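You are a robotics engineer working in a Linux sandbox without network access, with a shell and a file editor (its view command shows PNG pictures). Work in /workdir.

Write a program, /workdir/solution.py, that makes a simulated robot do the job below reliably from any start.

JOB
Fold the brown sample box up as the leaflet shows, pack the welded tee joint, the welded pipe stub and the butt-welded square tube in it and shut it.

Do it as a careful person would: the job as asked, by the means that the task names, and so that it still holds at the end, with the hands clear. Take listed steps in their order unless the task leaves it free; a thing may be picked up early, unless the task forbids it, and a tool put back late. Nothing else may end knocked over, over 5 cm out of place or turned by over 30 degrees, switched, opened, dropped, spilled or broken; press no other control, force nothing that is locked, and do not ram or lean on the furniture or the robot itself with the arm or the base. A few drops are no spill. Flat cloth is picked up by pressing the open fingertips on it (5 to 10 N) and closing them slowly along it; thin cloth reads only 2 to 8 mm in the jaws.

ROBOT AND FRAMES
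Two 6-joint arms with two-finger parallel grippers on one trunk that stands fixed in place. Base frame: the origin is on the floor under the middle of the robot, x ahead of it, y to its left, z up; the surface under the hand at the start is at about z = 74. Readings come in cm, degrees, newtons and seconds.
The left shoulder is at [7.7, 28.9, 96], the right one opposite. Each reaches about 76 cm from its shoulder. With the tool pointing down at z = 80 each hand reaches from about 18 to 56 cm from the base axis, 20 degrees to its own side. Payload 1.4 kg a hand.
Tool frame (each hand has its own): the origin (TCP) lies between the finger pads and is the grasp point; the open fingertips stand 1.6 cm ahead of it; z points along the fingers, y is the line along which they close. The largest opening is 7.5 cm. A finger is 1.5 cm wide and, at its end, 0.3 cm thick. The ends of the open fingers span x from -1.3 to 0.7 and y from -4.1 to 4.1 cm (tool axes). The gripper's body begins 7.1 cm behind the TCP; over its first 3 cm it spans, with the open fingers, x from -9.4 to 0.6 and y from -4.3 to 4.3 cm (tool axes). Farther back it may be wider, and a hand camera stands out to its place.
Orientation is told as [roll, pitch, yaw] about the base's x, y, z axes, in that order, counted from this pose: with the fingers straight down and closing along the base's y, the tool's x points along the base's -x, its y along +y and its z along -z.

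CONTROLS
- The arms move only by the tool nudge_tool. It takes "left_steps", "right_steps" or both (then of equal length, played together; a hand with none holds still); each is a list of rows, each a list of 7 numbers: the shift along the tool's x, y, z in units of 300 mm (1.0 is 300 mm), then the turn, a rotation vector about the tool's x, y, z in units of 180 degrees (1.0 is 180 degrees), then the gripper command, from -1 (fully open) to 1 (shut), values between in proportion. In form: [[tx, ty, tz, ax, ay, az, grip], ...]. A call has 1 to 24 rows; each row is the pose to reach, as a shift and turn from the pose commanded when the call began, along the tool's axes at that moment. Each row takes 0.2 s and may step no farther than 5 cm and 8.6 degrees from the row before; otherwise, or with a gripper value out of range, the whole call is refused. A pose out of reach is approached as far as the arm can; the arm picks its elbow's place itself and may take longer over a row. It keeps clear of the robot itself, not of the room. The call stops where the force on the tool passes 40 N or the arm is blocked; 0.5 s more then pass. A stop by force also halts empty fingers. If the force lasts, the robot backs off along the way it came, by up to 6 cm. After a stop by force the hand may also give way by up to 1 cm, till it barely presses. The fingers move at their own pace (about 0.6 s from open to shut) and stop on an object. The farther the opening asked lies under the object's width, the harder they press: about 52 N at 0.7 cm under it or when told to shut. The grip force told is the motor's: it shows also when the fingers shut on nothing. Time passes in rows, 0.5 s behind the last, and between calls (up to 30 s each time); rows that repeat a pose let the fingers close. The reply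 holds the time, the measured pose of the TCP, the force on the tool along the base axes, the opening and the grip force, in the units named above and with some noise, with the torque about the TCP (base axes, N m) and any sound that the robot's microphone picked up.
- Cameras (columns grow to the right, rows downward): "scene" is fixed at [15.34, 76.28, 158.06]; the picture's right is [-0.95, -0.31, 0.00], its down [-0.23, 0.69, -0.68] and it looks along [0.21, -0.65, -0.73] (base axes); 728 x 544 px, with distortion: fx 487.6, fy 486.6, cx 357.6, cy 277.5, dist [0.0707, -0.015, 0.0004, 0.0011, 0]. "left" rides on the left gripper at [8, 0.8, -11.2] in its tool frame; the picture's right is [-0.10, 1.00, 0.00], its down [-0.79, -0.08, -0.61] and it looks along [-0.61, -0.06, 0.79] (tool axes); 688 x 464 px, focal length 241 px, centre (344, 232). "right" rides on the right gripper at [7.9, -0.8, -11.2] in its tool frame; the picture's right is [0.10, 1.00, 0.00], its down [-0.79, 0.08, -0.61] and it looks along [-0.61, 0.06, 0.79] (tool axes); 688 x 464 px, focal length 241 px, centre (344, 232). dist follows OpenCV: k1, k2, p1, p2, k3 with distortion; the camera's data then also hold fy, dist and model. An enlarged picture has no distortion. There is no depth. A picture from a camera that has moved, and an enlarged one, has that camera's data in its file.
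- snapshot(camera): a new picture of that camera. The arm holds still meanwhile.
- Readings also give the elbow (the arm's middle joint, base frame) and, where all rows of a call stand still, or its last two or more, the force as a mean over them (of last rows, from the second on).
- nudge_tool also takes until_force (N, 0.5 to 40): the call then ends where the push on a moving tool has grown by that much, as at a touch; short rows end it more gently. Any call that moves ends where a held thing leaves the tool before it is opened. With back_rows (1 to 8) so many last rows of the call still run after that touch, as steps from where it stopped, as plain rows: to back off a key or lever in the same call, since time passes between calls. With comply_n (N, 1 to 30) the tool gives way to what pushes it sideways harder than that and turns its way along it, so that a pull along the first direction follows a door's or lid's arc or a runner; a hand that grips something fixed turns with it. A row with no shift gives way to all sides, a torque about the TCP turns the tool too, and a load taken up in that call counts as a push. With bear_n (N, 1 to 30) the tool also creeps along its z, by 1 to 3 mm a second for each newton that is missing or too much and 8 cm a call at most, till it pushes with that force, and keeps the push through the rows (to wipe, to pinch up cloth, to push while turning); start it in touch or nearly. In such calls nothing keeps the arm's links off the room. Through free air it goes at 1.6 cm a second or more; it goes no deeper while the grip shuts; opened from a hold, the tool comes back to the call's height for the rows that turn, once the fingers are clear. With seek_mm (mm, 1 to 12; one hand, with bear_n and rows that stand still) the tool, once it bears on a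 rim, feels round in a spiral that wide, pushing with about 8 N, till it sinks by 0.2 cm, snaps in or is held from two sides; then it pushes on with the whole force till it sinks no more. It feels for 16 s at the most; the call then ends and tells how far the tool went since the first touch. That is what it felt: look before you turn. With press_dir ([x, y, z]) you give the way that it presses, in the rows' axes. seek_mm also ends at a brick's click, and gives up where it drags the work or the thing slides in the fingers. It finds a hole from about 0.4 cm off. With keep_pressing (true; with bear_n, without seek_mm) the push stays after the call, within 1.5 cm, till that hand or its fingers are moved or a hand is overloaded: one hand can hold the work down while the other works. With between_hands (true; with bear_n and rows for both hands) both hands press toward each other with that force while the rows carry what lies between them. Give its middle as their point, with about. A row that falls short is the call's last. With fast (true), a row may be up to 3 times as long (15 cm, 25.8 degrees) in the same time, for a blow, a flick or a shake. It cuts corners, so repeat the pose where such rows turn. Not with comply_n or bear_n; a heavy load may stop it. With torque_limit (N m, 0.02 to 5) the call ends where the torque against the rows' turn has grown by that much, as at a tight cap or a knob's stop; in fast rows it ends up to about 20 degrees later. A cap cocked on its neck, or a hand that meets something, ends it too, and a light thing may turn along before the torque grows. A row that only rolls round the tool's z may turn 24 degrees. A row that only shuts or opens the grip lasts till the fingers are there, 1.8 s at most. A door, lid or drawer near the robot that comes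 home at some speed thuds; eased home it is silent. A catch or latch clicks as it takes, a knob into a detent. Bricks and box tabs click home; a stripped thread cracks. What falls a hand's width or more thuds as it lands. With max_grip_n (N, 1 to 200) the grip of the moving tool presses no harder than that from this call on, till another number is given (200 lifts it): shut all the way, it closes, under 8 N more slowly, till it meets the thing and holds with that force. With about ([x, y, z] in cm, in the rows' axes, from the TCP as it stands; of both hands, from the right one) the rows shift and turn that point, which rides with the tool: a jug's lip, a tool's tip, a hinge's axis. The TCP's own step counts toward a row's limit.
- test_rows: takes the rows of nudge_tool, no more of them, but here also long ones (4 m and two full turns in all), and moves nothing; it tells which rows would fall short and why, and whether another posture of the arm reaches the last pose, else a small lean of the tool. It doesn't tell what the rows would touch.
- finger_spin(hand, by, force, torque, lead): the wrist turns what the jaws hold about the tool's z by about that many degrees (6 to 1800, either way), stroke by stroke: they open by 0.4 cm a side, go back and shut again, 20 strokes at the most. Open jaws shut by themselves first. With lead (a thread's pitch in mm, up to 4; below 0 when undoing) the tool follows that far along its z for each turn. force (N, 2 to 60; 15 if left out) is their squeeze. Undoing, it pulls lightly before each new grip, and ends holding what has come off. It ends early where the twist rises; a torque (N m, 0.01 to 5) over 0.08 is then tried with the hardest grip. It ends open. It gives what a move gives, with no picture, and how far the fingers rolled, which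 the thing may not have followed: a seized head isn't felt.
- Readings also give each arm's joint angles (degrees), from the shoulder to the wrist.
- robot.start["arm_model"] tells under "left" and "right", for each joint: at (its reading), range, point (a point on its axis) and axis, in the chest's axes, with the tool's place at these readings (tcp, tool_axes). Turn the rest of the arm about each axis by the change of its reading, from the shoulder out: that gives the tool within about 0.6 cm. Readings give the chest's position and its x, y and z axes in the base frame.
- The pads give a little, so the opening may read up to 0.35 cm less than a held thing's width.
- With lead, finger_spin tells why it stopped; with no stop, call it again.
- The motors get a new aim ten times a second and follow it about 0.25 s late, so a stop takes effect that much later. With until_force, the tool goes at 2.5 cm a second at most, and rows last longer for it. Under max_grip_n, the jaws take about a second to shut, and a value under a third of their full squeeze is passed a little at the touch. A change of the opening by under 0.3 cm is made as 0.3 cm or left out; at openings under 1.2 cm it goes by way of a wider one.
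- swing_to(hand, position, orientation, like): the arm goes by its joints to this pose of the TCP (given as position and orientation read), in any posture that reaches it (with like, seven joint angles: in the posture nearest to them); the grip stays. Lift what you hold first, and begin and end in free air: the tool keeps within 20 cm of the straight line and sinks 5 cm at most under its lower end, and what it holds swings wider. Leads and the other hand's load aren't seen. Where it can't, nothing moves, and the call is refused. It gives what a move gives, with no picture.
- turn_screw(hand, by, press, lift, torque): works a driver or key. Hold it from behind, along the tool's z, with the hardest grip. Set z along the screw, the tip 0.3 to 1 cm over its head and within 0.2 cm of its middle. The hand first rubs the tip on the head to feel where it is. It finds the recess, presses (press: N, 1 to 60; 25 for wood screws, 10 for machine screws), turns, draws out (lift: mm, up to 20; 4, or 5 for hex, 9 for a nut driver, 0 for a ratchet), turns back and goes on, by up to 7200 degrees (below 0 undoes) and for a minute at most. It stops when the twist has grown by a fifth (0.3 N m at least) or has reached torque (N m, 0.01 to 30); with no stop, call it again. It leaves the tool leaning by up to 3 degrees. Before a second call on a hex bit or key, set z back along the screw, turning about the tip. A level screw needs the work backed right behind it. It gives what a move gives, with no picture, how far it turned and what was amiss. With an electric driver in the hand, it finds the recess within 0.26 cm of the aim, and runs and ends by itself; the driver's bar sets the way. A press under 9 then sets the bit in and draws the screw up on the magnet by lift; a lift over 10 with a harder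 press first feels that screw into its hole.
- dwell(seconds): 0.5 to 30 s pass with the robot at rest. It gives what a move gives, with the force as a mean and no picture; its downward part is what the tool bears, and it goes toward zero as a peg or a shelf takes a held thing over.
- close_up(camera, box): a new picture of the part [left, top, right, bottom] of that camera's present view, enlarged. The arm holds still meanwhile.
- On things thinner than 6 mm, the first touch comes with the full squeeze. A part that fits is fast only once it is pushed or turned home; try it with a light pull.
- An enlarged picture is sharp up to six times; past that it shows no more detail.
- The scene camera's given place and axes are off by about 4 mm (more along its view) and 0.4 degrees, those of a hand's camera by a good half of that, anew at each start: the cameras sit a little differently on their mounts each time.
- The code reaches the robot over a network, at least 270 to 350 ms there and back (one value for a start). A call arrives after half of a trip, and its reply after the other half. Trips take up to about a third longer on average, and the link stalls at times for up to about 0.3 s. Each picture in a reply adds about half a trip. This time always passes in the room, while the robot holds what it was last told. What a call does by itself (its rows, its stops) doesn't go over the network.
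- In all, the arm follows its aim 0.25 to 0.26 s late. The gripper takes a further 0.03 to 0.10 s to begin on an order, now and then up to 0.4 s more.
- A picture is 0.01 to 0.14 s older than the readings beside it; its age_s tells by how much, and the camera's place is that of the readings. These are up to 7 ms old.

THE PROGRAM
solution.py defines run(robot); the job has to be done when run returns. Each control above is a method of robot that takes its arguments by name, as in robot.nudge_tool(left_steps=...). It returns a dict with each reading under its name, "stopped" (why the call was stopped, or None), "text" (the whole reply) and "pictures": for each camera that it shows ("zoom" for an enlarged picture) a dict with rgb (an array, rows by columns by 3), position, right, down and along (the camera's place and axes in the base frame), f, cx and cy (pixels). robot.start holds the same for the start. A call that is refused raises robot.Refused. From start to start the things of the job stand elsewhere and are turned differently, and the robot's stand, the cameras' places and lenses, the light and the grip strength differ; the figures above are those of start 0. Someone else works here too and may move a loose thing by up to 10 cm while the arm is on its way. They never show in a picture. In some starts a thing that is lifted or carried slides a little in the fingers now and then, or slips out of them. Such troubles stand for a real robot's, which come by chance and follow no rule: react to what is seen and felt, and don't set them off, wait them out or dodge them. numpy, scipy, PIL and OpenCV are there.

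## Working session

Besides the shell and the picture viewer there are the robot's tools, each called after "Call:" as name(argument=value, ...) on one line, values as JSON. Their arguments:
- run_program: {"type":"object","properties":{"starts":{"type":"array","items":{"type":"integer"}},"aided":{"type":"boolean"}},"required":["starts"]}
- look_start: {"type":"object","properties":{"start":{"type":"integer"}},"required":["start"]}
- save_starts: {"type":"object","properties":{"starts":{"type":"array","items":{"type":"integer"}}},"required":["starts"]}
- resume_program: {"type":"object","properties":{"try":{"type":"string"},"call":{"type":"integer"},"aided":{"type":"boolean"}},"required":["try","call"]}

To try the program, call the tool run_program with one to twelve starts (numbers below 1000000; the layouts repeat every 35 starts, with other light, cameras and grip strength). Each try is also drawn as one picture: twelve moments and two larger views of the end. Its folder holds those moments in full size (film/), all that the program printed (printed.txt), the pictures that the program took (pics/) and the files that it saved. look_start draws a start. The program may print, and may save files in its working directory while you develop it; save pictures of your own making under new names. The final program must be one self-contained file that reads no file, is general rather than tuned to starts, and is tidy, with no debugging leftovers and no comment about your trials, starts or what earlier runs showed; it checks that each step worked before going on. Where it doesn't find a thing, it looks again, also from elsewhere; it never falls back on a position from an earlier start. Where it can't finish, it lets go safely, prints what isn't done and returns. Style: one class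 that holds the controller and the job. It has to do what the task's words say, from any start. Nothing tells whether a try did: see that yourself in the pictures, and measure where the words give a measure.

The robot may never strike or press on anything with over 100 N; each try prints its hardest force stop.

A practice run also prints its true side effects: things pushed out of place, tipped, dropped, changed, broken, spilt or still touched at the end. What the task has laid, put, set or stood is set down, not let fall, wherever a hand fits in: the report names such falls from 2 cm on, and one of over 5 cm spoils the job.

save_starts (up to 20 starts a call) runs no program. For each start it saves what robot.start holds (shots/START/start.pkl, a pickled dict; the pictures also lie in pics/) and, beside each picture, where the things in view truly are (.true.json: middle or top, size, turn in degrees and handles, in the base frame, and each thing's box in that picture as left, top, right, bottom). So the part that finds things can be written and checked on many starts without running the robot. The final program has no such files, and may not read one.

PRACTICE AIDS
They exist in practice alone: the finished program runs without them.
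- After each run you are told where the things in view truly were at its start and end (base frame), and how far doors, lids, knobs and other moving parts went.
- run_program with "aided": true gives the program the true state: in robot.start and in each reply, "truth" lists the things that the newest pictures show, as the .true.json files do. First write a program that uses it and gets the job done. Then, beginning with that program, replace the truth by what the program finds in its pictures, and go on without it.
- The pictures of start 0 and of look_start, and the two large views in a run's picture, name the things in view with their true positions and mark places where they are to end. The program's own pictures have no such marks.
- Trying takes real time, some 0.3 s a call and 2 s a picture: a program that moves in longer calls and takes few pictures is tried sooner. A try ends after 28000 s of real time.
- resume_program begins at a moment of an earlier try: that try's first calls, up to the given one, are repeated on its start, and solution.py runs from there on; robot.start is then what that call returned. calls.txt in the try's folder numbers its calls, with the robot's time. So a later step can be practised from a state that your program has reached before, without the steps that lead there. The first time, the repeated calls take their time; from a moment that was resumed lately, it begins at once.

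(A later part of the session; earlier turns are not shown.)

```bash
cd /workdir; cat src/a_head.py; cat src/h_lid.py
```

```text
"""Fold a flat mailer box, pack three welded samples in it and shut it.

Lengths are in cm, angles in degrees, forces in N. The box's own axes are u
(from its left side to its right side) and v (from its front towards the lid).
"""
from collections import Counter
from itertools import product
from types import SimpleNamespace

import cv2
import numpy as np
from scipy.ndimage import distance_transform_edt, gaussian_filter, map_coordinates, maximum_filter
from scipy.spatial.transform import Rotation

HANDS = ('left', 'right')
OTHER = {'left': 'right', 'right': 'left'}
SIGN = {'left': 1, 'right': -1}
X, Y, Z = np.eye(3)
DOWN = np.diag([-1., 1., -1.])            # tool axes at roll, pitch and yaw 0
TIP = np.array([0, 0, 1.6])               # fingertips in the tool frame
PAD = np.array([-.3, 0, 1.6])             # middle of their ends
OPEN = 7.5
ATTEMPTS = 7                              # at one task, without getting on
TABLE, CARD = 74., .3
PLAN_CORNER, PLAN_SIZE = (5, -55), (80, 130)               # the part of the bench that is mapped

UPPER_ARM, FOREARM = 26.4, np.hypot(24.5, 6)
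JOINT_RANGE = np.array([[-148, 173], [-88, 118], [2, 175], [-88, 88], [2, 178], [-118, 118.]])
PARKED = {'left': (-85, -20, 100, 80, 90, 0), 'right': (0, -20, 100, 80, 90, 0)}
HULL = np.array([[-.3, 3, 1, 1], [-.3, -3, 1, 1], [0, 3.2, -8.4, 1.4], [0, -3.2, -8.4, 1.4],
                 [-8.3, 3.2, -8, 1.6], [-8.3, -3.2, -8, 1.6], [8.6, 0, -12, 2.4],
                 [-4.4, 0, -16.6, 4.5]])                   # balls (x, y, z, radius) round a hand
JOINT_STIFFNESS = np.array([80, 80, 80, 10, 10, 10.])      # N m per radian


def vec(*values):
    return np.array(values, float)


def unit(v):
    return np.asarray(v, float) / np.linalg.norm(v)


def cos(angle):
    return np.cos(np.radians(angle))


def sin(angle):
    return np.sin(np.radians(angle))


def tan(angle):
    return np.tan(np.radians(angle))


def atan2(y, x):
    return np.degrees(np.arctan2(y, x))


def wrap(angle, period=360):
    return (angle + period / 2) % period - period / 2


def rot(axis, angle=1.):
    """Rotation by the vector axis * angle."""
    return cv2.Rodrigues(np.radians(np.asarray(axis, float) * angle))[0]


def rotvec(R):
    return Rotation.from_matrix(R).as_rotvec(degrees=True)


def tool_axes(z, x):
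    """Tool orientation with the fingers along z and the camera towards x."""
    z = unit(z)
    x = unit(x - (x @ z) * z)
    return np.stack([x, np.cross(z, x), z], 1)


def steps(a, b, size):
    """Evenly spaced values after a, up to and with b."""
    return np.linspace(a, b, int(abs(b - a) / size) + 2)[1:]


def through(*corners, size=8):
    """Tuples that lead from corner to corner, with no value changing by more than `size`."""
    corners = np.array(corners, float)
    return [a + (b - a) * t for a, b in zip(corners, corners[1:])
            for t in steps(0, 1, size / max(size, abs(b - a).max()))]


def blank_panels():
    """The die cut: name -> (parent, point on the crease, outward direction, outline)."""
    def both(half):
        return half + [(-u, v) for u, v in half[::-1]]

    def flip(outline, su, sv=1):
        return [(su * u, sv * v) for u, v in outline]

    side = [(10.15, -8.45), (15.45, -8.45), (15.45, 8.45), (10.15, 8.45)]
    ear = [(10.5, 8.32), (15.3, 8.32), (15.3, 12.3), (14.35, 14.3), (10.5, 14.3)]
    wing = [(9.7, 14.5), (10.7, 14.8), (11.55, 15.4), (12.4, 16.3), (13.25, 17.6),
            (14.2, 19.6), (14.2, 27.9), (9.7, 29.55)]
    panels = {
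        'base': (None, (0, 0), (0, 0), both([(10.15, -8.65), (10.15, 8.65)])),
        'front wall': ('base', (0, -8.65), (0, -1), both([(10.2, -14.), (10.2, -8.65)])),
        'wall top': ('front wall', (0, -13.96), (0, -1), both([(9.85, -14.64), (9.85, -13.96)])),
        'inner wall': ('wall top', (0, -14.64), (0, -1), both([(9.6, -19.8), (9.85, -14.64)])),
        'back wall': ('base', (0, 8.65), (0, 1), both([(10.2, 8.65), (10.2, 14.)])),
        'lid': ('back wall', (0, 13.96), (0, 1), both([(9.7, 13.96), (9.7, 30.28)])),
        'lid flap': ('lid', (0, 30.28), (0, 1), both([(9.15, 30.28), (8.1, 34.8)]))}
    for name, su in (('left', -1), ('right', 1)):
        panels[f'{name} side'] = ('base', (su * 10.15, 0), (su, 0), flip(side, su))
        for end, sv in (('front', -1), ('back', 1)):
            panels[f'{name} {end} ear'] = (f'{name} side', (su * 12.9, sv * 8.32), (0, sv),
                                           flip(ear, su, sv))
        panels[f'{name} lid wing'] = ('lid', (su * 9.7, 23.7), (su, 0), flip(wing, su))
    return panels


def prism(outline, height):
    return np.array([(x, y, z) for x, y in outline for z in (0, height)])


def slab(length, width, height):
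    return prism(product((-length / 2, length / 2), (-width / 2, width / 2)), height)


# Convex covers of a gripper's body, and of a finger (y counts from its pad).
PALM = prism(product((-9.4, .9), (-4.6, 4.6)), -3.2) - 5.9 * Z
FINGER = np.array([(x, y, z) for z, xs, ys in ((1.7, (-1.2, .7), (-.1, .5)), (-5.7, (-8, .9), (-.1, 2.9)),
                                               (-7.5, (-8, .9), (-.1, 2.9))) for x in xs for y in ys])
# The samples as convex pieces, lying along x.
SAMPLES = {'tee joint': [slab(7, 4.4, .5), slab(7, .5, 2.7)],
           'pipe stub': [slab(4.6, 4.6, .5), prism([(1.5 * cos(a), 1.5 * sin(a)) for a in range(0, 360, 30)], 2.7)],
           'square tube': [slab(8, 2.5, 2.5)]}
OPENINGS = {'tee joint': 4, 'pipe stub': 5.6, 'square tube': 5.1}     # of the jaws that go round them
LANES = {'tee joint': -5.7, 'pipe stub': 0, 'square tube': 5.7}        # where they lie in the box (u)
PANELS = blank_panels()
NAMES = list(PANELS)
PARENTS = np.array([NAMES.index(PANELS[name][0] or name) for name in NAMES])
# Flaps that are taken by their edge: their length, and where along the crease that can be done.
FLAPS = {'left side': (5.3, (-5, 0, 5)), 'right side': (5.3, (-5, 0, 5)),
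         'left lid wing': (4.5, (-1.5, 1.5)), 'right lid wing': (4.5, (-1.5, 1.5)),
         'lid flap': (4.52, (-3, 0, 3)), 'wall top': (5.84, (3.3,))}

# The way of the finger that rolls the front in: its tip's distance inside the front crease and
# height over it, the tool's angle, the opening, and the push inward and down.
ROLL = [(0, 9.3, 72, 4.5, 2.5, 0), (1.3, 9.2, 72, 5, 3, 1), (2.5, 8.6, 72, 5, 3, 3), (3.2, 7.8, 72, 5.2, 3, 4),
        (3.4, 6.8, 72, 5.2, 1, 6), (3.4, 5.8, 74, 5, 0, 7), (3.3, 4.8, 78, 4.6, 0, 8), (3.1, 3.6, 84, 4, 0, 8),
        (3, 2.4, 90, 3.6, 0, 8), (2.9, 1.3, 92, 3.5, 0, 6)]

# The corners (see lid_path) of the ways that tuck the lid's flap in, and that press the lid down.
TUCK = [(90, 22, 2.5, 0, 50, OPEN, 3, 1), (90, 22, 4.5, 0, 49, 7.1, 3, 2), (90, 22, 4.5, 0, 53, 6.5, 3, 3),
        (90, 22, 4.5, 0, 58, 5.9, 3, 4), (90, 22, 4.5, 0, 63, 5.1, 3, 5), (90, 22, 4.5, 0, 68, 3.9, 3, 5),
        (90, 45, 4.5, 0, 90, 3.9, 2.5, 3.5), (90, 62, 4.5, 0, 106, 3.9, 2.5, 2), (90, 79, 4.5, 0, 122, 3.9, 3, 1)]
PRESS = [(90, 82, 4, 0, 95, 4.8, 3, 0), (90, 84, 4, 0, 85, OPEN, 3, 0), (90, 90, 4, 0, 80, OPEN, 10, 0)]

# Layout of the estimated state: each arm's errors (6 joints, foot, camera mount),
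# the scene camera's error, the box (x, y, yaw) and the angle of every crease.
ARM = {'left': np.arange(15), 'right': np.arange(15, 30)}
SCENE = np.arange(30, 36)
BOX = np.arange(36, 39)
CREASE = {name: 39 + i for i, name in enumerate(NAMES[1:])}
STATES = 39 + len(CREASE)


class Trouble(Exception):
    """An attempt at a step has to be given up."""


class BoxPacker:
    """The controller and the job."""

    def __init__(self, robot):
        self.robot = robot
        self.reply = start = robot.start
        self.command = {h: self.reading(h) for h in HANDS}
        self.jaws = {h: OPEN for h in HANDS}
        self.scene = {**start['pictures']['scene'], 'name': 'scene'}
        self.mount = {}
        for h in HANDS:
            p, R = self.command[h]
            picture = start['pictures'][h]
            self.mount[h] = (R.T @ (picture['position'] - p), R.T @ self.camera_axes(picture))
        self.state = np.zeros(STATES)
        spread = np.full(STATES, .2)
        for h in HANDS:
            spread[ARM[h]] = [.7, .7, .7, 4, 2.5, 2.5, 1.8, .8, .8, .2, .2, .2, .25, .25, .25]
        spread[SCENE] = [.4, .4, .4, .35, .35, .35]
        self.covariance = np.diag(spread ** 2)
        self.bench_edge, self.bench_end, self.room = 15, -55, np.full(PLAN_SIZE, 50.)
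        self.parts, self.packed, self.load = {}, {}, None
        self.task, self.tried, self.confused, self.clicks = 'find the box', Counter(), False, 0
        self.borders = [self.border(name) for name in NAMES]
        self.edges = self.edge_samples()
        self.carried_by = np.array([[self.hangs_on(a, b) for b in CREASE] for a in NAMES])


    # ------------------------------------------------------------------ the back wall and the lid

    def lift_lid(self):
        """Break the back wall's crease: lift the lid by a wing, while the other hand holds the base."""
        def states(wing, walls):
            return [self.bent({'back wall': wall, 'lid': 0, wing: 88}) for wall in walls]

        def ways():
            for (wing, su), (camera, lean), top in product((('left lid wing', -1), ('right lid wing', 1)),
                                                           ((1, 20), (1, 38), (-1, -20)), (66, 55)):
                grip = self.grip(wing, (su * 12.3, 21), (su, 0), -su * camera, lean)
                poses = [self.gripped(grip, state) for state in states(wing, (0, top / 2, top))]
                poses += [(p - 6 * R[:, 2], R) for p, R in poses[:2]]
                yield SimpleNamespace(hand=OTHER[self.front_hand()], wing=wing, grip=grip, top=top, poses=poses,
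                                      stages=[poses], cost=(66 - top) / 10, tag=(wing, camera, lean, top))

        way, aid = self.choose(ways, lambda: self.ways_to_hold(self.front_hand(), 3, (15, 28)))
        hand = way.hand
        self.hold_down(aid.hand, aid.spot, aid.R, 18); self.note('held', aid.hand)
        self.pinch(hand, way.grip, {way.wing: 88})
        self.carry(hand, way.grip, states(way.wing, steps(self.angle('back wall'), way.top, 5)), 0); self.note('up', hand)
        self.call('dwell', seconds=8)
        self.carry(hand, way.grip, states(way.wing, steps(way.top, 24, 5)), 0)
        self.let_go(hand, 5, 6)
        self.lift_off(aid.hand, 7)
        self.moved(.5, {'back wall': (20, 10), 'lid': (0, 6), way.wing: (self.angle(way.wing), 4)})
        self.look(hand); self.note('lifted')

    def raise_back(self):
        """Push the lid upright from behind, while the other hand holds the base."""
        wall, lid = self.angle('back wall'), self.angle('lid')
        if wall < 10:
            return self.lift_lid()
        back = [(89, lid, 3, 0, 90, OPEN, 0, 0), (55, lid, 3, .5, 90, OPEN, 0, 0),
                (42, lid, -1, 1.5, 88, OPEN, 0, 0), (42, lid, -6.5, 1.5, 84, OPEN, 0, 0)]
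        way, aid = self.choose(lambda: self.ways_astride_lid(self.push_corners()[:-1], back),
                               lambda: self.ways_to_hold(self.front_hand(), 1, (15, 28)))
        self.hold_down(aid.hand, aid.spot, aid.R, 16); self.note('held', aid.hand)
        self.push_lid(way.hand, way.place, slice(-1))
        self.call('dwell', seconds=8); self.note('upright', way.hand)
        self.follow_lid(way.hand, way.place, back)
        self.lift_off(aid.hand, 7)
        self.moved(.5, {'back wall': (44, 12), 'lid': (lid, 8)})
        self.look(way.hand); self.note('raised')

    def ways_astride_lid(self, helped, alone):
        """Places for the hand on the lid's end; the other hand helps on the first part of its way."""
        for place in product((-3, 0, 3), (-1, 1), (0, 22)):
            helped_poses, lone_poses = (self.poses(self.lid_path(place, leg)) for leg in (helped, alone))
            yield SimpleNamespace(hand=OTHER[self.front_hand()], place=place, cost=abs(place[0]) / 6 + place[2] / 20,
                                  poses=helped_poses + lone_poses, stages=[helped_poses[::-3]], width=OPEN, tag=place)

    def lid_path(self, place, corners):
        """Rows (place, tool axes, point of the tool, opening, push) for a hand astride the lid's end.

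        A corner of the way holds the angles of wall and lid, the outer fingertip's distance from the lid's
        end and from its face, the tool's angle, the opening, and the push on the lid and towards its hinge.
        """
        crease, path = self.flap('back wall', *place[:2]), []
        for wall, lid, below, away, tool, width, push, draw in through(*corners, size=5):
            end = crease.hinge + 5.31 * crease.way(wall) + 16.32 * crease.way(wall + lid)
            down, normal = (crease.way(max(wall + lid, tool) + turn) for turn in (180, -90))
            path.append((end + below * down + (CARD / 2 + away) * normal, crease.axes(tool, place[2]),
                         crease.pad(width), width, draw * down - push * normal))
        return path

    def push_corners(self):
        """The way that gets a finger behind the lid's end, stands the wall up and tips the lid over."""
        wall, lid = self.angle('back wall'), self.angle('lid')
        tool, push = np.interp(wall + lid, [15, 40], [72, 90]), np.interp(wall + lid, [20, 45], [3.5, 0])
        away = np.interp(wall + lid, [100, 140], [1.5, 6])
        return [(wall, lid, away / .6 - 6.5, away, tool, OPEN, 0, 0), (wall, lid, 2.5, 1.5, tool, OPEN, 0, 0),
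                (wall, lid, 2.5, 0, tool, OPEN, push, 0), (89, max(lid, 0), 2.7, 0, 90, OPEN, 1.5, 0),
                (90, max(lid, 20), 2.5, 0, 75, OPEN, 3, 1)]

    def follow_lid(self, hand, place, corners):
        for a, b in zip(corners, corners[1:]):
            self.move({hand: self.commands(hand, self.lid_path(place, [a, b]))}, step=1.5, max_grip_n=12); self.note('lid', hand)

    def push_lid(self, hand, place, part):
        """Look from above the lid's end, and go a part of the pushing way. Returns its last corner."""
        self.approach(hand, self.commands(hand, self.lid_path(place, self.push_corners()))[0][:2], OPEN)
        corners = self.push_corners()[part]
        self.follow_lid(hand, place, corners)
        return corners[-1]

    def ways_to_block(self):
        """Open fingers that stand on the bench before the box, so that it cannot slide."""
        base = self.frames()[0][0]
        R = tool_axes(base @ vec(0, tan(33), -1), -base @ Y)
        for u in (-2, 0, 2):
            poses = [(self.on('base', u, v, height), R) for v, height in ((-10.7, 0), (-10.7, 8), (-20, 4))]
            yield SimpleNamespace(hand=self.front_hand(), spot=(u, -10.7, -CARD / 2), R=R, poses=poses,
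                                  stages=[poses[:1]], cost=abs(u) / 4, width=OPEN, tag=u)

    def tip_lid_over(self):
        """Bring the hand astride the lid's end, with the back wall upright. Returns hand, place and corner."""
        def ways():
            return self.ways_astride_lid(self.push_corners(), TUCK + PRESS)

        way, aid = self.choose(ways, self.ways_to_block) if self.angle('lid') < 25 else (self.choose(ways), None)
        if aid:
            self.hold_down(aid.hand, aid.spot, aid.R, 10, OPEN); self.note('held', aid.hand)
        self.tips = True
        corner = self.push_lid(way.hand, way.place, slice(None))
        if aid:
            self.move({aid.hand: [self.shifted(aid.hand, .5 * Z), self.aim(aid.hand, *aid.poses[2], PAD)]}, step=2)
            self.park(aid.hand)
        self.moved(.7, {'back wall': (89, 3), 'lid': (corner[1], 8)})
        self.look(way.hand); self.note('looked'); self.mark('over')
        return way.hand, way.place, corner

    def tuck_flap(self, hand, place, corner):
        """Lower the lid with its end between the fingers, so that the front one bends the flap into the box."""
        for firmer in (0,):
            corners = np.array(TUCK) - np.outer(np.array(TUCK)[:, 5] < 5, np.eye(8)[5]) * firmer
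            self.follow_lid(hand, place, [corner, *corners])
            self.moved(.5, {'lid': (78, 5), 'lid flap': (110, 3)})
            self.look(hand); self.note('tucked', hand)
            tip = self.point(hand, self.flap('back wall', *place[:2]).pad(-self.width(hand)))
            if self.in_box_axes(tip[:2])[1] > -7.7 and tip[2] < TABLE + 7:
                return
            corner = (90, 55, 4, 0, 92, OPEN, 0, 0)
            self.follow_lid(hand, place, [corners[-1], (90, 60, 4, 0, 110, 5, 0, 0), corner])
        self.moved(0, {'lid flap': (70, 15)})
        raise Trouble('the flap does not go in')

    def shut_lid(self):
        """Swing the lid over, tuck its flap in, and hold it down until its creases have set."""
        hand, place, corner = self.tip_lid_over()
        if corner[1] < 76:
            self.tuck_flap(hand, place, corner)
            corner = TUCK[-1]
        self.follow_lid(hand, place, [corner, *PRESS])
        self.call('dwell', seconds=25)
        self.lift_off(hand, 8)
        self.call('dwell', seconds=10)
        self.moved(.7, {'back wall': (88, 10), 'lid': (85, 15), 'lid flap': (88, 3)})
        self.look(hand); self.note('end')
```

```bash
cd /workdir; cat src/b_arm.py; cat src/j_job.py; cat dev/harness.py
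```

```text
    # ------------------------------------------------------------------ kinematics

    @staticmethod
    def joints_for(hand, p, R):
        """Joint angles for tool poses, and how much reach is to spare."""
        s = SIGN[hand]
        x, y, z = np.moveaxis(p - R @ vec(4.4, 0, 16.63) - vec(6, 30 * s, 96), -1, 0)
        azimuth = atan2(y, x)
        ahead = cos(azimuth)[..., None] * R[..., 0, :] + sin(azimuth)[..., None] * R[..., 1, :]
        aside = cos(azimuth)[..., None] * R[..., 1, :] - sin(azimuth)[..., None] * R[..., 0, :]
        pitch = atan2(ahead[..., 2], -R[..., 2, 2])
        sideways = atan2(aside[..., 2], np.hypot(ahead[..., 2], R[..., 2, 2]))
        out, up = np.hypot(x, y) - 2 - 7.4 * sin(pitch), z + 7.4 * cos(pitch)
        span = np.hypot(out, up)
        bend = np.degrees(np.arccos(np.clip(
            (span ** 2 - UPPER_ARM ** 2 - FOREARM ** 2) / (2 * UPPER_ARM * FOREARM), -1, .99)))
        shoulder = atan2(out, up) - atan2(FOREARM * sin(bend), UPPER_ARM + FOREARM * cos(bend))
        elbow = bend + atan2(6, 24.5)
        raised = cos(pitch) * R[..., 2, 0] - sin(pitch) * ahead[..., 0]
        roll = atan2(-cos(sideways) * aside[..., 0] - sin(sideways) * raised,
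                     -cos(pitch) * ahead[..., 0] - sin(pitch) * R[..., 2, 0])
        q = np.stack([-s * azimuth, shoulder, elbow, 180 - pitch - shoulder - elbow,
                      90 + s * sideways, s * roll], -1)
        return q, UPPER_ARM + FOREARM - span

    @staticmethod
    def pose_for(hand, q):
        """Tool position and axes at these joint angles, with the joints' axes and places."""
        s = SIGN[hand]
        heading = rot(Z, -s * q[0])
        foot = vec(6, 30 * s, 96)
        shoulder = foot + 2 * heading[:, 0]
        elbow = shoulder + heading @ rot(Y, q[1]) @ (UPPER_ARM * Z)
        knuckle = elbow + heading @ rot(Y, q[1] + q[2] - 90) @ vec(24.5, 0, 6)
        link = heading @ rot(Y, q[1] + q[2] + q[3] - 180)
        wrist = knuckle - 7.4 * link[:, 2]
        R = link @ rot(X, s * (q[4] - 90)) @ rot(Z, s * q[5]) @ DOWN
        axes = np.array([-s * Z, *[heading[:, 1]] * 3, s * link[:, 0], -s * R[:, 2]])
        places = np.array([foot, shoulder, elbow, knuckle, wrist, wrist])
        return wrist + 4.4 * R[:, 0] + 16.63 * R[:, 2], R, axes, places

    def reading(self, hand):
        angles = self.reply[f'{hand}_orientation']
        return (np.array(self.reply[f'{hand}_position']),
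                Rotation.from_euler('xyz', angles, degrees=True).as_matrix() @ DOWN)

    def truly(self, hand, p, R, state=None):
        """Where the tool really is when it reads p and R."""
        errors = (self.state if state is None else state)[ARM[hand]]
        p, R, axes, places = self.pose_for(hand, self.joints_for(hand, p, R)[0] + errors[:6])
        return p + errors[6:9], R, axes, places + errors[6:9]

    def tool(self, hand):
        return self.truly(hand, *self.reading(hand))[:2]

    def point(self, hand, at=TIP):
        p, R = self.tool(hand)
        return p + R @ at

    def width(self, hand):
        return self.reply[f'{hand}_gripper_width']

    def aim(self, hand, point, R, at=TIP, push=None):
        """The command that puts the tool's point `at` on `point`, pushing with force `push`."""
        errors = self.state[ARM[hand]]
        q, spare = self.joints_for(hand, point - R @ at - errors[6:9], R)
        if spare < -2:
            raise Trouble(f'the {hand} hand cannot reach {point.round()}')
        if push is not None:
            _, _, axes, places = self.pose_for(hand, q)
            torques = np.cross(axes, (point - errors[6:9] - places) / 100) @ push
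            lead = np.degrees(torques / JOINT_STIFFNESS)
            offset = np.linalg.norm(self.pose_for(hand, q + lead)[0] - self.pose_for(hand, q)[0])
            q = q + lead * min(1, 9.2 / max(offset, 1))
        return self.in_range(hand, q - errors[:6])

    def in_range(self, hand, q):
        """The command for these joint angles, as far as the joints go."""
        return self.pose_for(hand, np.clip(q, *JOINT_RANGE.T))[:2]

    def shifted(self, hand, shift):
        """The command that comes nearest to moving the hand by `shift` from where it is."""
        p, R = self.reading(hand)
        return self.in_range(hand, self.joints_for(hand, p + shift, R)[0])

    def ease(self, hand, points, R, parts):
        """Room (degrees; a cm counts four) that the arm has with its fingertips at these poses."""
        errors = self.state[ARM[hand]]
        p = points - R @ PAD
        q, spare = self.joints_for(hand, p - errors[6:9], R)
        q = q - errors[:6]
        joints = np.minimum(q - JOINT_RANGE[:, 0], JOINT_RANGE[:, 1] - q).min(-1)
        balls = p[..., None, :] + HULL[:, :3] @ np.swapaxes(R, -1, -2)
        pressing = points[..., 2:] < TABLE + 1
        room = self.clearance(balls, parts, berth=3 * pressing) - HULL[:, 3]
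        bench = balls[..., 2:, 2] - HULL[2:, 3] - TABLE
        footing = np.where(pressing, balls[..., :2, 0] - self.bench_edge - 1.5, 9)
        return np.min([joints, 8 * spare, 4 * room.min(-1), 4 * bench.min(-1), 6 * footing.min(-1)], 0)

    @staticmethod
    def beside(part, points):
        """Distance of points from a sample, seen from above."""
        local = (points[..., :2] - part.centre) @ rot(Z, part.yaw)[:2, :2]
        return np.linalg.norm(np.maximum(abs(local) - SAMPLES[part.kind][0][-1, :2], 0), axis=-1)

    def clearance(self, points, parts=None, berth=0):
        """Distance from the robot's own platform, the wall, what stands on the bench and loose samples."""
        x, y, z = np.moveaxis(points, -1, 0)
        platform = np.hypot(np.maximum(x - 15, 0), np.maximum(abs(z - 89) - 3, 0)) - berth
        standing = map_coordinates(self.room, [x - PLAN_CORNER[0], y - PLAN_CORNER[1]], order=1, mode='nearest')
        lying = [np.maximum(self.beside(part, points) - .5, z - TABLE - 2)
                 for part in (self.parts.values() if parts is None else parts)]
        return np.min([platform, y - self.bench_end, standing + .2 * (z - TABLE), *lying], 0)

    def body(self, hand, p, R, width):
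        """Balls (x, y, z, radius) that cover the hand, then the arm."""
        balls = [(x, side * (width / 2 + (1.6 - z) * .12), z, r) for side in (-1, 1)
                 for z, xs, r in ((1., (-.3,), .5), (-.2, (-1.2, 0), .6),
                                  (-1.6, (-2.3, -1.2, -.1), .75), (-3.1, (-3.4, -1.8, -.2), .9),
                                  (-4.7, (-4.7, -2.5, -.3), 1.05),
                                  (-6.3, (-8.3, -6.3, -4.3, -2.3, -.3), 1.2)) for x in xs]
        balls += [(x, y, -8.6, 1.5) for x in (-8, -4.4, -.8) for y in (-3, 0, 3)]
        balls += [(-4.4, 0, z, 3.3) for z in (-11, -14, -17)] + [(-8.8, 0, -11, 2)]
        balls += [(x, 0, -12, .9) for x in (0, 2, 4, 6)] + [(8.6, 0, -12, 2.4)]
        balls = np.array(balls)
        p, R, axes, (_, shoulder, elbow, knuckle, wrist, _) = self.truly(hand, p, R)
        balls[:, :3] = balls[:, :3] @ R.T + p
        out = SIGN[hand] * axes[4]
        ahead = rot(axes[1], atan2(6, 24.5)) @ unit(knuckle - elbow)
        arm = [(*(wrist + 6 * out), 4.4), (*(.6 * knuckle + .4 * wrist + 4.5 * out), 4.)]
        arm += [(*(knuckle - back * ahead), 4.2) for back in (0, 6, 12, 18, 24.5)]
        arm += [(*(shoulder + (elbow - shoulder) * t), 4.5) for t in (1, .8, .55, .3)]
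        return np.vstack([balls, arm])

    @staticmethod
    def gap(a, b):
        return (np.linalg.norm(a[:, None, :3] - b[None, :, :3], axis=2)
                - a[:, None, 3] - b[None, :, 3]).min()

    # ------------------------------------------------------------------ motion

    def call(self, name, **arguments):
        reply = getattr(self.robot, name)(**arguments)
        if 'left_position' in reply:
            self.reply = reply
            self.clicks += str(reply.get('heard')).count('click')
        return reply

    def rows(self, hand, way, step, turn):
        """Cut a way of (position, axes[, opening]) commands into short rows."""
        rows = []
        (p0, R0), w0 = self.command[hand], self.jaws[hand]
        for p, R, *opening in way:
            w = opening[0] if opening else w0
            spin = rotvec(R0.T @ R)
            n = max(1, int(np.ceil(max(np.linalg.norm(p - p0) / step,
                                       np.linalg.norm(spin) / turn) - 1e-6)))
            rows += [(p0 + (p - p0) * t, R0 @ rot(spin, t), w0 + (w - w0) * t)
                     for t in np.arange(1, n + 1) / n]
            p0, R0, w0 = p, R, w
        return rows

    def move(self, ways, step=3., turn=7., hold=0, **options):
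        """Play one way for each hand named. Returns why it was stopped, or None."""
        rows = {h: self.rows(h, way, step, turn) for h, way in ways.items()}
        n = max(map(len, rows.values())) + hold
        rows = {h: r + r[-1:] * (n - len(r)) for h, r in rows.items()}
        for first in range(0, n, 24):
            arguments = dict(options)
            for h in rows:
                p0, R0 = self.command[h]
                arguments[f'{h}_steps'] = [
                    [*(R0.T @ (p - p0) / 30).tolist(), *(rotvec(R0.T @ R) / 180).tolist(),
                     float(np.clip(1 - 2 * w / OPEN, -1, 1))]
                    for p, R, w in rows[h][first:first + 24]]
            reply = self.call('nudge_tool', **arguments)
            for h in rows:
                *self.command[h], self.jaws[h] = rows[h][first:first + 24][-1]
            if self.load and self.width(self.load[0]) < .2:
                raise Trouble(f'the {self.load[1]} slipped from the fingers')
            stopped = reply['stopped'] or ('out of reach' if 'out of reach' in reply['text'] else None)
            if stopped:
                rest = {h: [self.command[h]] for h in HANDS}
                self.command = {h: self.reading(h) for h in HANDS}
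                if 'held thing left' not in stopped:
                    return stopped
                row = first + int(stopped.split('row ')[1].split()[0]) - 1
                rest.update({h: r[row:] for h, r in rows.items()})
                return self.move(rest, max(step, 3), max(turn, 7), **options)
        return None

    def set_jaws(self, hand, width, hold=3, **options):
        return self.move({hand: [(*self.command[hand], width)]}, hold=hold, **options)

    def parked(self, hand):
        return np.linalg.norm(self.command[hand][0] - self.pose_for(hand, PARKED[hand])[0]) < 3

    def park(self, hand):
        if not self.parked(hand):
            self.travel(hand, self.pose_for(hand, PARKED[hand])[:2], OPEN)

    def route(self, hand, goal, detour, floor):
        """Commands that rise, pass over the box and the samples with even joint moves, and come down."""
        tops = [self.rim()] + [SAMPLES['square tube'][0] @ rot(Z, part.yaw).T + vec(*part.centre, TABLE)
                               for part in self.parts.values()]
        tops = np.vstack(tops)

        def rise(pose):
            balls = self.body(hand, *pose, OPEN)[:-6]
            near = np.linalg.norm(balls[:, None, :2] - tops[:, :2], axis=2) < balls[:, 3:] + 5
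            below = np.maximum(np.where(near, tops[:, 2], 0).max(1) + 2.8, TABLE + floor)
            return max(0, (below + balls[:, 3] - balls[:, 2]).max() + 2 * bool(self.load))

        def joints(pose, lift):
            q = self.joints_for(hand, pose[0] + lift * Z, pose[1])[0]
            return np.clip(q, JOINT_RANGE[:, 0] + 2, JOINT_RANGE[:, 1] - 2)

        a, b = (joints(pose, rise(pose)) for pose in (self.command[hand], goal))
        span = (abs(b - a) + 3 * np.abs(detour)) * [1.4, 1, 1, 1, 1, 1]
        poses = [self.pose_for(hand, a + (b - a) * t + np.multiply(detour, sin(180 * t)))[:2]
                 for t in np.linspace(0, 1, 2 + int(span.max() / 7))]
        lifts = maximum_filter([rise(pose) for pose in poses], 3)
        return [self.pose_for(hand, joints(pose, lift))[:2] for pose, lift in zip(poses, lifts)] + [goal]

    def travel(self, hand, goal, width=None, floor=6):
        """Go to the command `goal` by the route that keeps clearest of the other arm and the room."""
        other = self.body(OTHER[hand], *self.reading(OTHER[hand]), self.width(OTHER[hand]))
        routes = []
        for out, back in ((0, 0), (0, 15), (20, 0), (20, 15), (-15, 15), (35, 25)):
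            route = self.route(hand, goal, (-out, -back, back, 0, 0, 0), floor)
            bodies = [self.body(hand, *pose, OPEN) for pose in route[1:-2]]
            gaps = [min(self.gap(b, other) - 1, (self.clearance(b[:-4, :3]) - b[:-4, 3]).min()) for b in bodies]
            routes.append((np.square(np.minimum(np.array(gaps) - 1, 0)).sum() + len(routes), route))
            if routes[-1][0] < len(routes) + 1:
                break
        first, *rest = min(routes, key=lambda route: route[0])[1]
        width = self.jaws[hand] if width is None else width
        if self.move({hand: [first] + [(*pose, width) for pose in rest]}, step=4.5, turn=8.4, hold=1):
            raise Trouble(f'the {hand} arm was stopped on its way')
        p, R = self.reading(hand)
        if np.linalg.norm(p - goal[0]) > 2 or np.linalg.norm(rotvec(R.T @ goal[1])) > 5:
            self.command[hand] = p, R
            self.move({hand: [goal]}, hold=1)

    def settle(self, hand, goal):
        """Take out what the soft joints leave between the command and the reading."""
        p, R = self.reading(hand)
        command = self.command[hand]
        self.move({hand: [(command[0] + goal[0] - p, goal[1] @ R.T @ command[1])]}, hold=1)


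    # ------------------------------------------------------------------ the job

    def get_bearings(self):
        """Find the flat box, the bench and what stands on it."""
        views = [self.view(name, self.robot.start['pictures'][name]) for name in ('scene', *HANDS)]
        for view in views[1:]:
            self.find_fingertips(view)
        found = self.find_blank(views)
        for hand in HANDS:
            self.park(hand)
        views = [self.snapshot(name) for name in ('scene', *HANDS)]
        if not (found or self.find_blank(views)):
            raise Trouble('the flat box is not seen')
        self.map_bench(views)

    def withdraw(self):
        """Set down what is carried, open both hands and take them clear."""
        self.command = {hand: self.reading(hand) for hand in HANDS}
        (carrier, kind), self.load = self.load or (None, None), None
        if carrier and self.width(carrier) > .2:
            p, R = self.tool(carrier)
            self.move({carrier: [self.aim(carrier, vec(*p[:2], TABLE + .5), R, PAD)]}, step=.7, until_force=15)
        for hand in HANDS:
            if self.point(hand)[2] < TABLE + 24 and not self.parked(hand):
                self.set_jaws(hand, min(OPEN, self.width(hand) + 2), max_grip_n=200)
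                self.lift_off(hand, max(3, TABLE + 8 - self.point(hand)[2]))
        if carrier:
            self.set_jaws(carrier, OPEN)
            self.see_samples(self.snapshot(carrier), kind)
        for hand in HANDS * 2:
            try:
                self.park(hand)
            except Trouble:
                self.move({hand: [(self.command[hand][0] + vec(0, 5 * SIGN[hand], 3), self.command[hand][1])]})

    def achieve(self, task, left_to_do, action, creases=(), needed=True):
        """Work at a task until nothing of it is left; after a mishap, withdraw and look afresh.

        `left_to_do` is told how many degrees short a fold may be: that grows with the attempts.
        """
        self.task, fewest, vain = task, np.inf, 0
        while vain < (ATTEMPTS if needed else 4):
            vain += 1
            try:
                if self.confused:
                    self.withdraw()
                    self.moved(2)
                    self.look(self.front_hand())
                    self.confused = False
                names = left_to_do(3 * max(0, vain - 2))
                if not names:
                    self.mark(task)
                    return
                if len(names) < fewest:
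                    fewest, vain = len(names), 1
                action(names)
            except (Trouble, self.robot.Refused) as trouble:
                print(f'{task}: {trouble}')
                self.moved(0, {name: (self.angle(name), 30) for name in creases})
                self.confused = True
        if needed:
            raise Trouble('no attempt worked')

    def short_of(self, least):
        """The test for creases that have to stand at these angles at least."""
        return lambda slack: [name for name, angle in least.items() if self.angle(name) < angle - slack]

    def fold(self, task, least, action, needed=True):
        self.achieve(task, self.short_of(least), action, least, needed)

    def pair(self, name, least):
        return {f'{side} {name}': least for side in HANDS}

    def steps_of_job(self):
        yield lambda: self.achieve('move the samples aside', lambda _: self.samples_in_the_way(), self.move_aside, needed=False)
        yield lambda: self.fold('fold the sides up', self.pair('side', 77),
                                lambda names: self.fold_flap(names, 82, (120, 143), 30))
        yield lambda: self.fold('fold in the front ears', self.pair('front ear', 79),
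                                lambda names: self.fold_ear(names, 152, 12))
        yield lambda: self.fold('fold in the back ears', self.pair('back ear', 83),
                                lambda names: self.fold_ear(names, 157, 25))
        yield lambda: self.fold('roll the front wall', {'front wall': 86, 'wall top': 80, 'inner wall': 80},
                                lambda _: self.fold_front())
        yield lambda: self.fold('fold up the lid wings', self.pair('lid wing', 78),
                                lambda names: self.fold_flap(names, 83, (120, 146, 154), 20))
        yield lambda: self.fold('fold up the lid flap', {'lid flap': 60},
                                lambda names: self.fold_flap(names, 0, (122, 134), 10))
        yield lambda: self.fold('raise the back wall', {'back wall': 33, 'lid': -20}, lambda _: self.raise_back(), needed=False)
        yield lambda: self.achieve('pack the samples', lambda _: self.loose_samples(), self.pack)
        yield lambda: self.fold('shut the lid', {'back wall': 84, 'lid': 86}, lambda _: self.shut_lid())

    def run(self):
        try:
            self.get_bearings()
            for step in self.steps_of_job():
                step()
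        except (Trouble, self.robot.Refused) as trouble:
            print(f'Not done, from this step on: {self.task} ({trouble})')
        try:
            self.withdraw()
        except (Trouble, self.robot.Refused) as trouble:
            print(f'The hands could not be parked: {trouble}')
import sys,pickle,os,time,json; sys.path.insert(0,'/workdir/dev')
import runpy; runpy.run_path('/workdir/dev/build.py')
from job import *
import job
np.set_printoptions(precision=2,suppress=True,linewidth=200)
SHORT={n:''.join(w[0] for w in n.split()).upper() for n in NAMES}
VERBOSE,FIX=False,True
DRY=bool(os.environ.get('DRY'))
class Dev(BoxPacker):
    def __init__(s,robot,resume=None):
        s.n=0; s.T={}; s.k=0; s.log=[]
        if resume:
            run,name=resume
            if not os.path.exists(f'/workdir/runs/{run}/mark_{name}.pkl'):
                V,d=pickle.load(open(f'/workdir/runs/{run}/view_{name:03d}.pkl','rb')); s.__dict__.update(d); s.edges=s.edge_samples(); s.reply=s.reply|{'pictures':{}}
                s.scene={**pickle.load(open(f"/workdir/shots/{int(run.split('start')[1])%35}/start.pkl",'rb'))['pictures']['scene'],'name':'scene'} if 'scene' not in d else d['scene']
                BoxPacker.track(s,[s.view(v['name'],v) for v in V])
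            else: s.__dict__.update(pickle.load(open(f'/workdir/runs/{run}/mark_{name}.pkl','rb')))
            s.packed=dict(s.packed); s.tried=getattr(s,'tried',Counter()); s.confused=False; s.robot=robot; s.log=[]; s.clicks=getattr(s,'clicks',0); s.edges=s.edge_samples()
            if DRY: robot.resume(s)
        else: super().__init__(robot)
        s.take(robot.start)
    def take(s,r):
        for t in r.get('truth') or []: s.T[t['name'].replace('brown sample box ','')]=t
    def mark(s,name):
        print('MARK',name,'call',s.n,'t',s.reply['t'])
        if DRY: return
        pickle.dump({k:v for k,v in s.__dict__.items() if k not in('robot','log')}|{'reply':s.reply|{'pictures':{}}},open(f'mark_{s.n}.pkl','wb'))
    def call(s,name,**k):
        if s.n>s.cap and not DRY: raise TimeoutError
        s.n+=1; r=super().call(name,**k); s.take(r)
        if r.get('stopped'): print('STOPPED',s.n,r['stopped'][:70])
        for l in r.get('text','').split('\n'):
            if l and not l.startswith(('t:','left_','right_','chest','left joints','right joints','taken','stop')) and 'its own' not in l: print('NOTE',s.n,l[:200])
        return r
    def move(s,ways,step=3.,turn=7.,hold=0,**k):
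        P={h:s.rows(h,w,step,turn) for h,w in ways.items()}; n=max(map(len,P.values()))
        cur={h:(P[h]+P[h][-1:]*n)[:n] if h in P else [(*s.command[h],s.jaws[h])]*n for h in HANDS}
        B={h:[s.body(h,*x) for x in cur[h][::2]+cur[h][-1:]] for h in HANDS}
        g=min(s.gap(a,b) for a,b in zip(*B.values())); m=min(s.freedom(h,p,R) for h in P for p,R,_ in P[h])
        pl=min((np.linalg.norm(np.maximum(0,np.maximum(vec(-15,-43,86)-b[:-9,:3],b[:-9,:3]-vec(15,43,92))),axis=1)-b[:-9,3]).min() for h in P for b in B[h])
        if g<.5 or m<1 or pl<1: print(f'WARN call {s.n+1} gap {g:.1f} joint {m:.0f} plat {pl:.1f}')
        return super().move(ways,step,turn,hold,**k)
    def aim(s,hand,point,R,at=TIP,push=None): return super().aim(hand,point,R,at,None if DRY else push)
    def freedom(s,hand,p,R):
        q,spare=s.joints_for(hand,p,R); return min((q-JOINT_RANGE[:,0]).min(),(JOINT_RANGE[:,1]-q).min(),8*spare)
    def truth(s):
        b=s.T.get('brown sample box')
        if not b: return ''
        return ' '.join(f"{SHORT[n]}={s.T[n]['now']:.0f}" for n in NAMES[1:] if n in s.T and abs(s.T[n]['now'])>=1.5 and (s.show is None or SHORT[n] in s.show))+f" |{b['centre'][0]},{b['centre'][1]},{b['yaw']:.0f}"+(f" tilt {b['tilt']} z{b['centre'][2]}" if b['tilt'] else '')
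    def est(s): return ' '.join(f"{SHORT[n]}={s.angle(n):.0f}" for n in NAMES[1:] if abs(s.angle(n))>=1.5)+' |%.1f,%.1f,%.1f'%tuple(s.state[BOX])
    def note(s,tag,hand=None,*more):
        if DRY and not tag.startswith('cho'): return
        o=f"w{s.width(hand):.2f} g{s.reply[hand+'_gripper_force']:.0f} F{np.round(s.reply[hand+'_force']).astype(int)}" if hand else ''
        if hand and s.tips:
            p,R=s.tool(hand); B,t=(x[0] for x in s.frames())
            o+=' tips '+' '.join(str(np.round((p+R@(PAD+Y*k*s.width(hand)/2)-t)@B+[0,0,.15],1)) for k in(-1,1))+' z'+str(np.round(R[:,2]@B,2))
        print(f'[{s.n}] {tag}',o,*[np.round(m,2) if not isinstance(m,str) else m for m in more],*(() if tag.startswith('cho') else ('T:',s.truth())))
    def overlay(s,view,tag=''):
        cam=s.camera(view); im=view['rgb'].copy(); e,px,_,_,on=s.visible_edges(cam,s.frames(),s.edges)
        for p,o in zip(px,on): cv2.circle(im,(int(p[0]),int(p[1])),1,(255,0,0) if o else (0,255,0),-1)
        cv2.putText(im,tag,(4,18),0,.6,(255,255,0),2); return im[...,::-1]
    def errors(s):
        b=s.T.get('brown sample box')
        if not b or not hasattr(s,'gauge'): return np.zeros(3),{}
        d=s.state[BOX]-s.gauge-np.r_[b['centre'][:2],b['yaw']]; d[2]=wrap(d[2])
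        return d,{n:s.angle(n)-s.T[n]['now'] for n in NAMES[1:] if n in s.T}
    def track(s,views):
        if DRY: return [100]*len(views)
        pickle.dump(([{k:x for k,x in v.items() if k not in('light','tone')} for v in views],{k:v for k,v in s.__dict__.items() if k not in('robot','log','scene')}|{'scene':s.scene|{'rgb':np.zeros(s.scene['rgb'].shape[:2]+(0,))},'reply':s.reply|{'pictures':0}}),open(f'view_{s.n:03d}.pkl','wb'))
        t=time.process_time(); m=super().track(views); t=time.process_time()-t; d,e=s.errors()
        cv2.imwrite(f'ov_{s.n:03d}.png',np.hstack([cv2.resize(i,(i.shape[1]*464//i.shape[0],464)) for i in (s.overlay(v,f'{s.n}') for v in views)]))
        bad=abs(d[:2]).max()>.9 or abs(d[2])>2.5 or any(abs(x)>9 for x in e.values())
        if bad or VERBOSE: print(f'[{s.n}] look {list(map(int,m))}',np.round(d,1),*[f'{SHORT[n]}{x:+.0f}' for n,x in e.items() if abs(x)>2.5],'BAD'*int(bad))
        if bad and FIX: s.cheat()
        return m
    def peek(s,hand):
        if s.peeking and not DRY: s.call('snapshot',camera=hand)
    cap=900; peeking=False; show=None; tips=False
    def cheat(s,box=True,spread=2.):
        "take angles (and a rough box pose) from the truth"
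        if DRY: return
        for n in NAMES[1:]:
            if n in s.T: s.expect(CREASE[n],spread if abs(s.T[n]['now'])>1 else .3,s.T[n]['now'])
        b=s.T['brown sample box']
        if box: s.expect(BOX,[.4,.4,1],np.r_[b['centre'][:2],b['yaw']]+s.gauge)
    def find_blank(s,V):
        if DRY: s.V0=V
        ok=super().find_blank(V); b=s.T.get('brown sample box')
        if b: s.gauge=(s.state[BOX]-np.r_[b['centre'][:2],b['yaw']])*[1,1,0]
        return ok
    def moved(s,by,creases=None):
        if DRY:
            s.clicks=2
            creases={n:((88 if a>60 and n.split()[-1] in('side','ear','wing','lid') else a),.1) for n,(a,_) in (creases or {}).items()}
            if s.task=='shut the lid' and 'lid flap' in creases: creases['lid']=(90,.1)
        super().moved(by,creases)
    def find_samples(s,view):
        if not DRY: return super().find_samples(view)
        if not hasattr(s,'world'): s.world={k:SimpleNamespace(kind=k,centre=np.array(t['centre'][:2]),yaw=t['yaw'],match=.9) for k in SAMPLES for n,t in s.T.items() if k in n}
        return [{j:SimpleNamespace(**{**p.__dict__,'kind':j,'match':.9*(j==k)}) for j in SAMPLES} for k,p in s.world.items()]
    def put_down(s,hand,kind,p,R):
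        if DRY: s.world[kind]=SimpleNamespace(kind=kind,centre=p[:2],yaw=atan2(R[1,0],R[0,0]),match=.9)
        super().put_down(hand,kind,p,R)
        s.note('placed',None,kind,'seen' if kind in s.parts or kind in s.packed else 'NOT SEEN',*[str(t['centre'])+str(t['tilt']) for n,t in s.T.items() if kind in n])
    def map_bench(s,V):
        if DRY: V=s.V0
        super().map_bench(V)
    def go(s,first=0,last=99):
        import traceback
        if not DRY: job.ATTEMPTS=4
        if first==0: s.get_bearings()
        for st in list(s.steps_of_job())[first:last+1]:
            try: st()
            except (Trouble,s.robot.Refused) as t:
                print('NOT DONE',s.task,t); s.withdraw()
                if DRY: return
            except TimeoutError: print('OUT OF CALLS'); return
            except Exception:
                print('CRASH',s.task,traceback.format_exc()); s.withdraw()
        s.withdraw(); s.show=None; s.call('snapshot',camera='scene'); s.note('END')
class Mock:
    class Refused(Exception): pass
    def __init__(s,n):
        s.start=pickle.load(open(f'/workdir/shots/{n%35}/start.pkl','rb')); T={}
        for c in ['scene','left','right']:
            for t in json.load(open(f'/workdir/shots/{n%35}/pics/000_{c}.true.json'))['things']: T[t['name']]=t
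        s.start['truth']=list(T.values()); s.r=dict(s.start); s.r['text']=''
        s.c={h:(np.array(s.start[h+'_position']),Rotation.from_euler('xyz',s.start[h+'_orientation'],degrees=True).as_matrix()@DOWN) for h in HANDS}
    def resume(s,b):
        s.c=dict(b.command); s.start=dict(s.start,truth=[]); s.r={**b.reply,'truth':[],'text':'','stopped':None,'pictures':s.r['pictures']}
    def nudge_tool(s,**k):
        for h in HANDS:
            if h+'_steps' in k:
                r=np.array(k[h+'_steps'][-1]); p,R=s.c[h]; s.c[h]=(p+R@r[:3]*30,R@rot(r[3:6]*180)); s.r[h+'_gripper_width']=max(.25,3.75*(1-r[6]))
                s.r[h+'_position']=list(s.c[h][0]); s.r[h+'_orientation']=list(Rotation.from_matrix(s.c[h][1]@DOWN).as_euler('xyz',degrees=True))
        return dict(s.r)
    def snapshot(s,camera): return dict(s.r)
    def close_up(s,camera,box): return {**s.r,'pictures':{**s.r['pictures'],'zoom':s.r['pictures'][camera]}}
    def dwell(s,seconds): return dict(s.r)
```

```bash
cd /workdir; cat runs/097_start39/printed.txt | cut -c1-260
```

```text
[505] choose  7.9 [ 38.39   7.16 -13.14]
[505] chose  left (0, -1, 22) 0 7.9
[512] held w7.47 g0 F[ 0 -2 10] T: BW=37 LF=60 LLW=87 RLW=84 |38.8,7.2,-13
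[516] lid w7.50 g0 F[-3 -1  1] tips [-0.1 20.2 11. ] [-0.1 27.7 10.6] z[ 0.38 -0.05 -0.92] T: BW=37 LF=60 LLW=87 RLW=84 |38.8,7.2,-13
[517] lid w7.50 g0 F[-3  0 -2] tips [-0.1 18.2 10.9] [-0.1 25.7 10.4] z[ 0.37 -0.07 -0.93] T: BW=37 LF=61 LLW=87 RLW=84 |38.7,6.9,-13
[518] lid w7.50 g0 F[-2  3 -2] tips [-0.3  1.1 19.4] [-0.2  8.6 19.2] z[ 0.37 -0.03 -0.93] T: BW=86 L=6 LF=59 LLW=87 RLW=84 |38.7,6.9,-13
[519] lid w7.50 g0 F[2 1 1] tips [-0.4 -3.8 20.4] [-0.3  3.4 18.3] z[ 0.36 -0.26 -0.9 ] T: BW=90 L=21 LF=59 LLW=87 RLW=84 |38.6,6.7,-13
[523] looked  T: BW=90 L=21 LF=59 LLW=87 RLW=84 |38.6,6.7,-13
MARK over call 523 t 1288.0
[524] lid w7.50 g0 F[6 0 1] tips [-0.7 -2.6 22.8] [-0.8  3.1 17.9] z[ 0.35 -0.61 -0.72] T: BW=90 L=21 LF=59 LLW=87 RLW=84 |37.9,5.3,-12
[525] lid w7.22 g0 F[0 0 2] tips [-0.8 -1.6 21. ] [-0.9  3.8 16.3] z[ 0.35 -0.62 -0.71] T: BW=90 L=20 LF=71 LLW=87 RLW=84 |37.9,5.3,-12
[526] lid w6.66 g0 F[-1 -1  1] tips [-0.9 -1.3 20.1] [-1.   3.9 16. ] z[ 0.34 -0.58 -0.74] T: BW=90 L=21 LF=86 LLW=87 RLW=84 |37.9,5.3,-12
[527] lid w5.98 g0 F[-6  0  1] tips [-0.8 -1.2 19.2] [-0.9  3.8 15.9] z[ 0.34 -0.51 -0.79] T: BW=90 L=22 LF=101 LLW=87 RLW=84 |37.9,5.3,-12
[528] lid w5.13 g1 F[2 0 2] tips [-0.9 -1.  18.6] [-1.   3.6 16.1] z[ 0.34 -0.45 -0.83] T: BW=90 L=23 LF=113 LLW=87 RLW=84 |37.9,5.3,-12
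[529] lid w3.82 g3 F[-2  0  6] tips [-0.9  0.2 17.7] [-0.9  3.7 16.1] z[ 0.34 -0.37 -0.86] T: BW=90 L=22 LF=136 LLW=87 RLW=84 |37.9,5.3,-12
[530] lid w3.82 g3 F[-2  0  3] tips [-0.8 -3.8 14.1] [-0.8  0.1 14. ] z[ 0.35 -0.02 -0.93] T: BW=90 L=43 LF=136 LLW=87 RLW=85 |37.9,5.3,-12
[531] lid w3.83 g4 F[-2  2  3] tips [-0.8 -5.8 10.4] [-0.7 -2.1 11.4] z[ 0.36  0.24 -0.9 ] T: BW=89 L=62 LF=136 LLW=87 RLW=87 |37.9,5.3,-12
[532] lid w3.87 g6 F[-4  3  3] tips [-0.8 -6.5  6.3] [-0.7 -3.2  8.3] z[ 0.37  0.48 -0.8 ] T: BW=87 L=82 LF=136 LLW=88 RLW=88 |38.0,5.4,-12
[534] look [26, 45] [0.3 0.8 0.1] BW+3 LF-26 RLW-4 BAD
[534] tucked w3.87 g6 F[-4  3  3] tips [-0.6 -5.2  6.3] [-0.4 -1.9  8.4] z[ 0.37  0.48 -0.8 ] T: BW=87 L=82 LF=136 LLW=88 RLW=88 |38.0,5.4,-12
[535] lid w4.91 g15 F[ 0 -2  5] tips [-0.7 -7.   7.6] [-0.6 -2.2  8.4] z[ 0.37  0.15 -0.92] T: BW=89 L=79 LF=113 LLW=88 RLW=88 |37.9,5.3,-12
[536] lid w7.47 g0 F[ 4 -5  0] tips [ -0.9 -10.7   6.8] [-0.9 -3.2  6.3] z[ 0.35 -0.07 -0.94] T: BW=90 L=89 LF=91 LLW=88 RLW=88 |37.9,5.3,-12
[537] lid w7.47 g0 F[-1  0 11] tips [ -1.  -10.6   6.7] [-1.  -3.2  5.6] z[ 0.35 -0.14 -0.93] T: BW=90 L=92 LF=88 LLW=88 RLW=88 |37.9,5.3,-12
[542] end  T: BW=90 L=92 LF=88 LLW=88 RLW=88 |37.9,5.3,-12
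```

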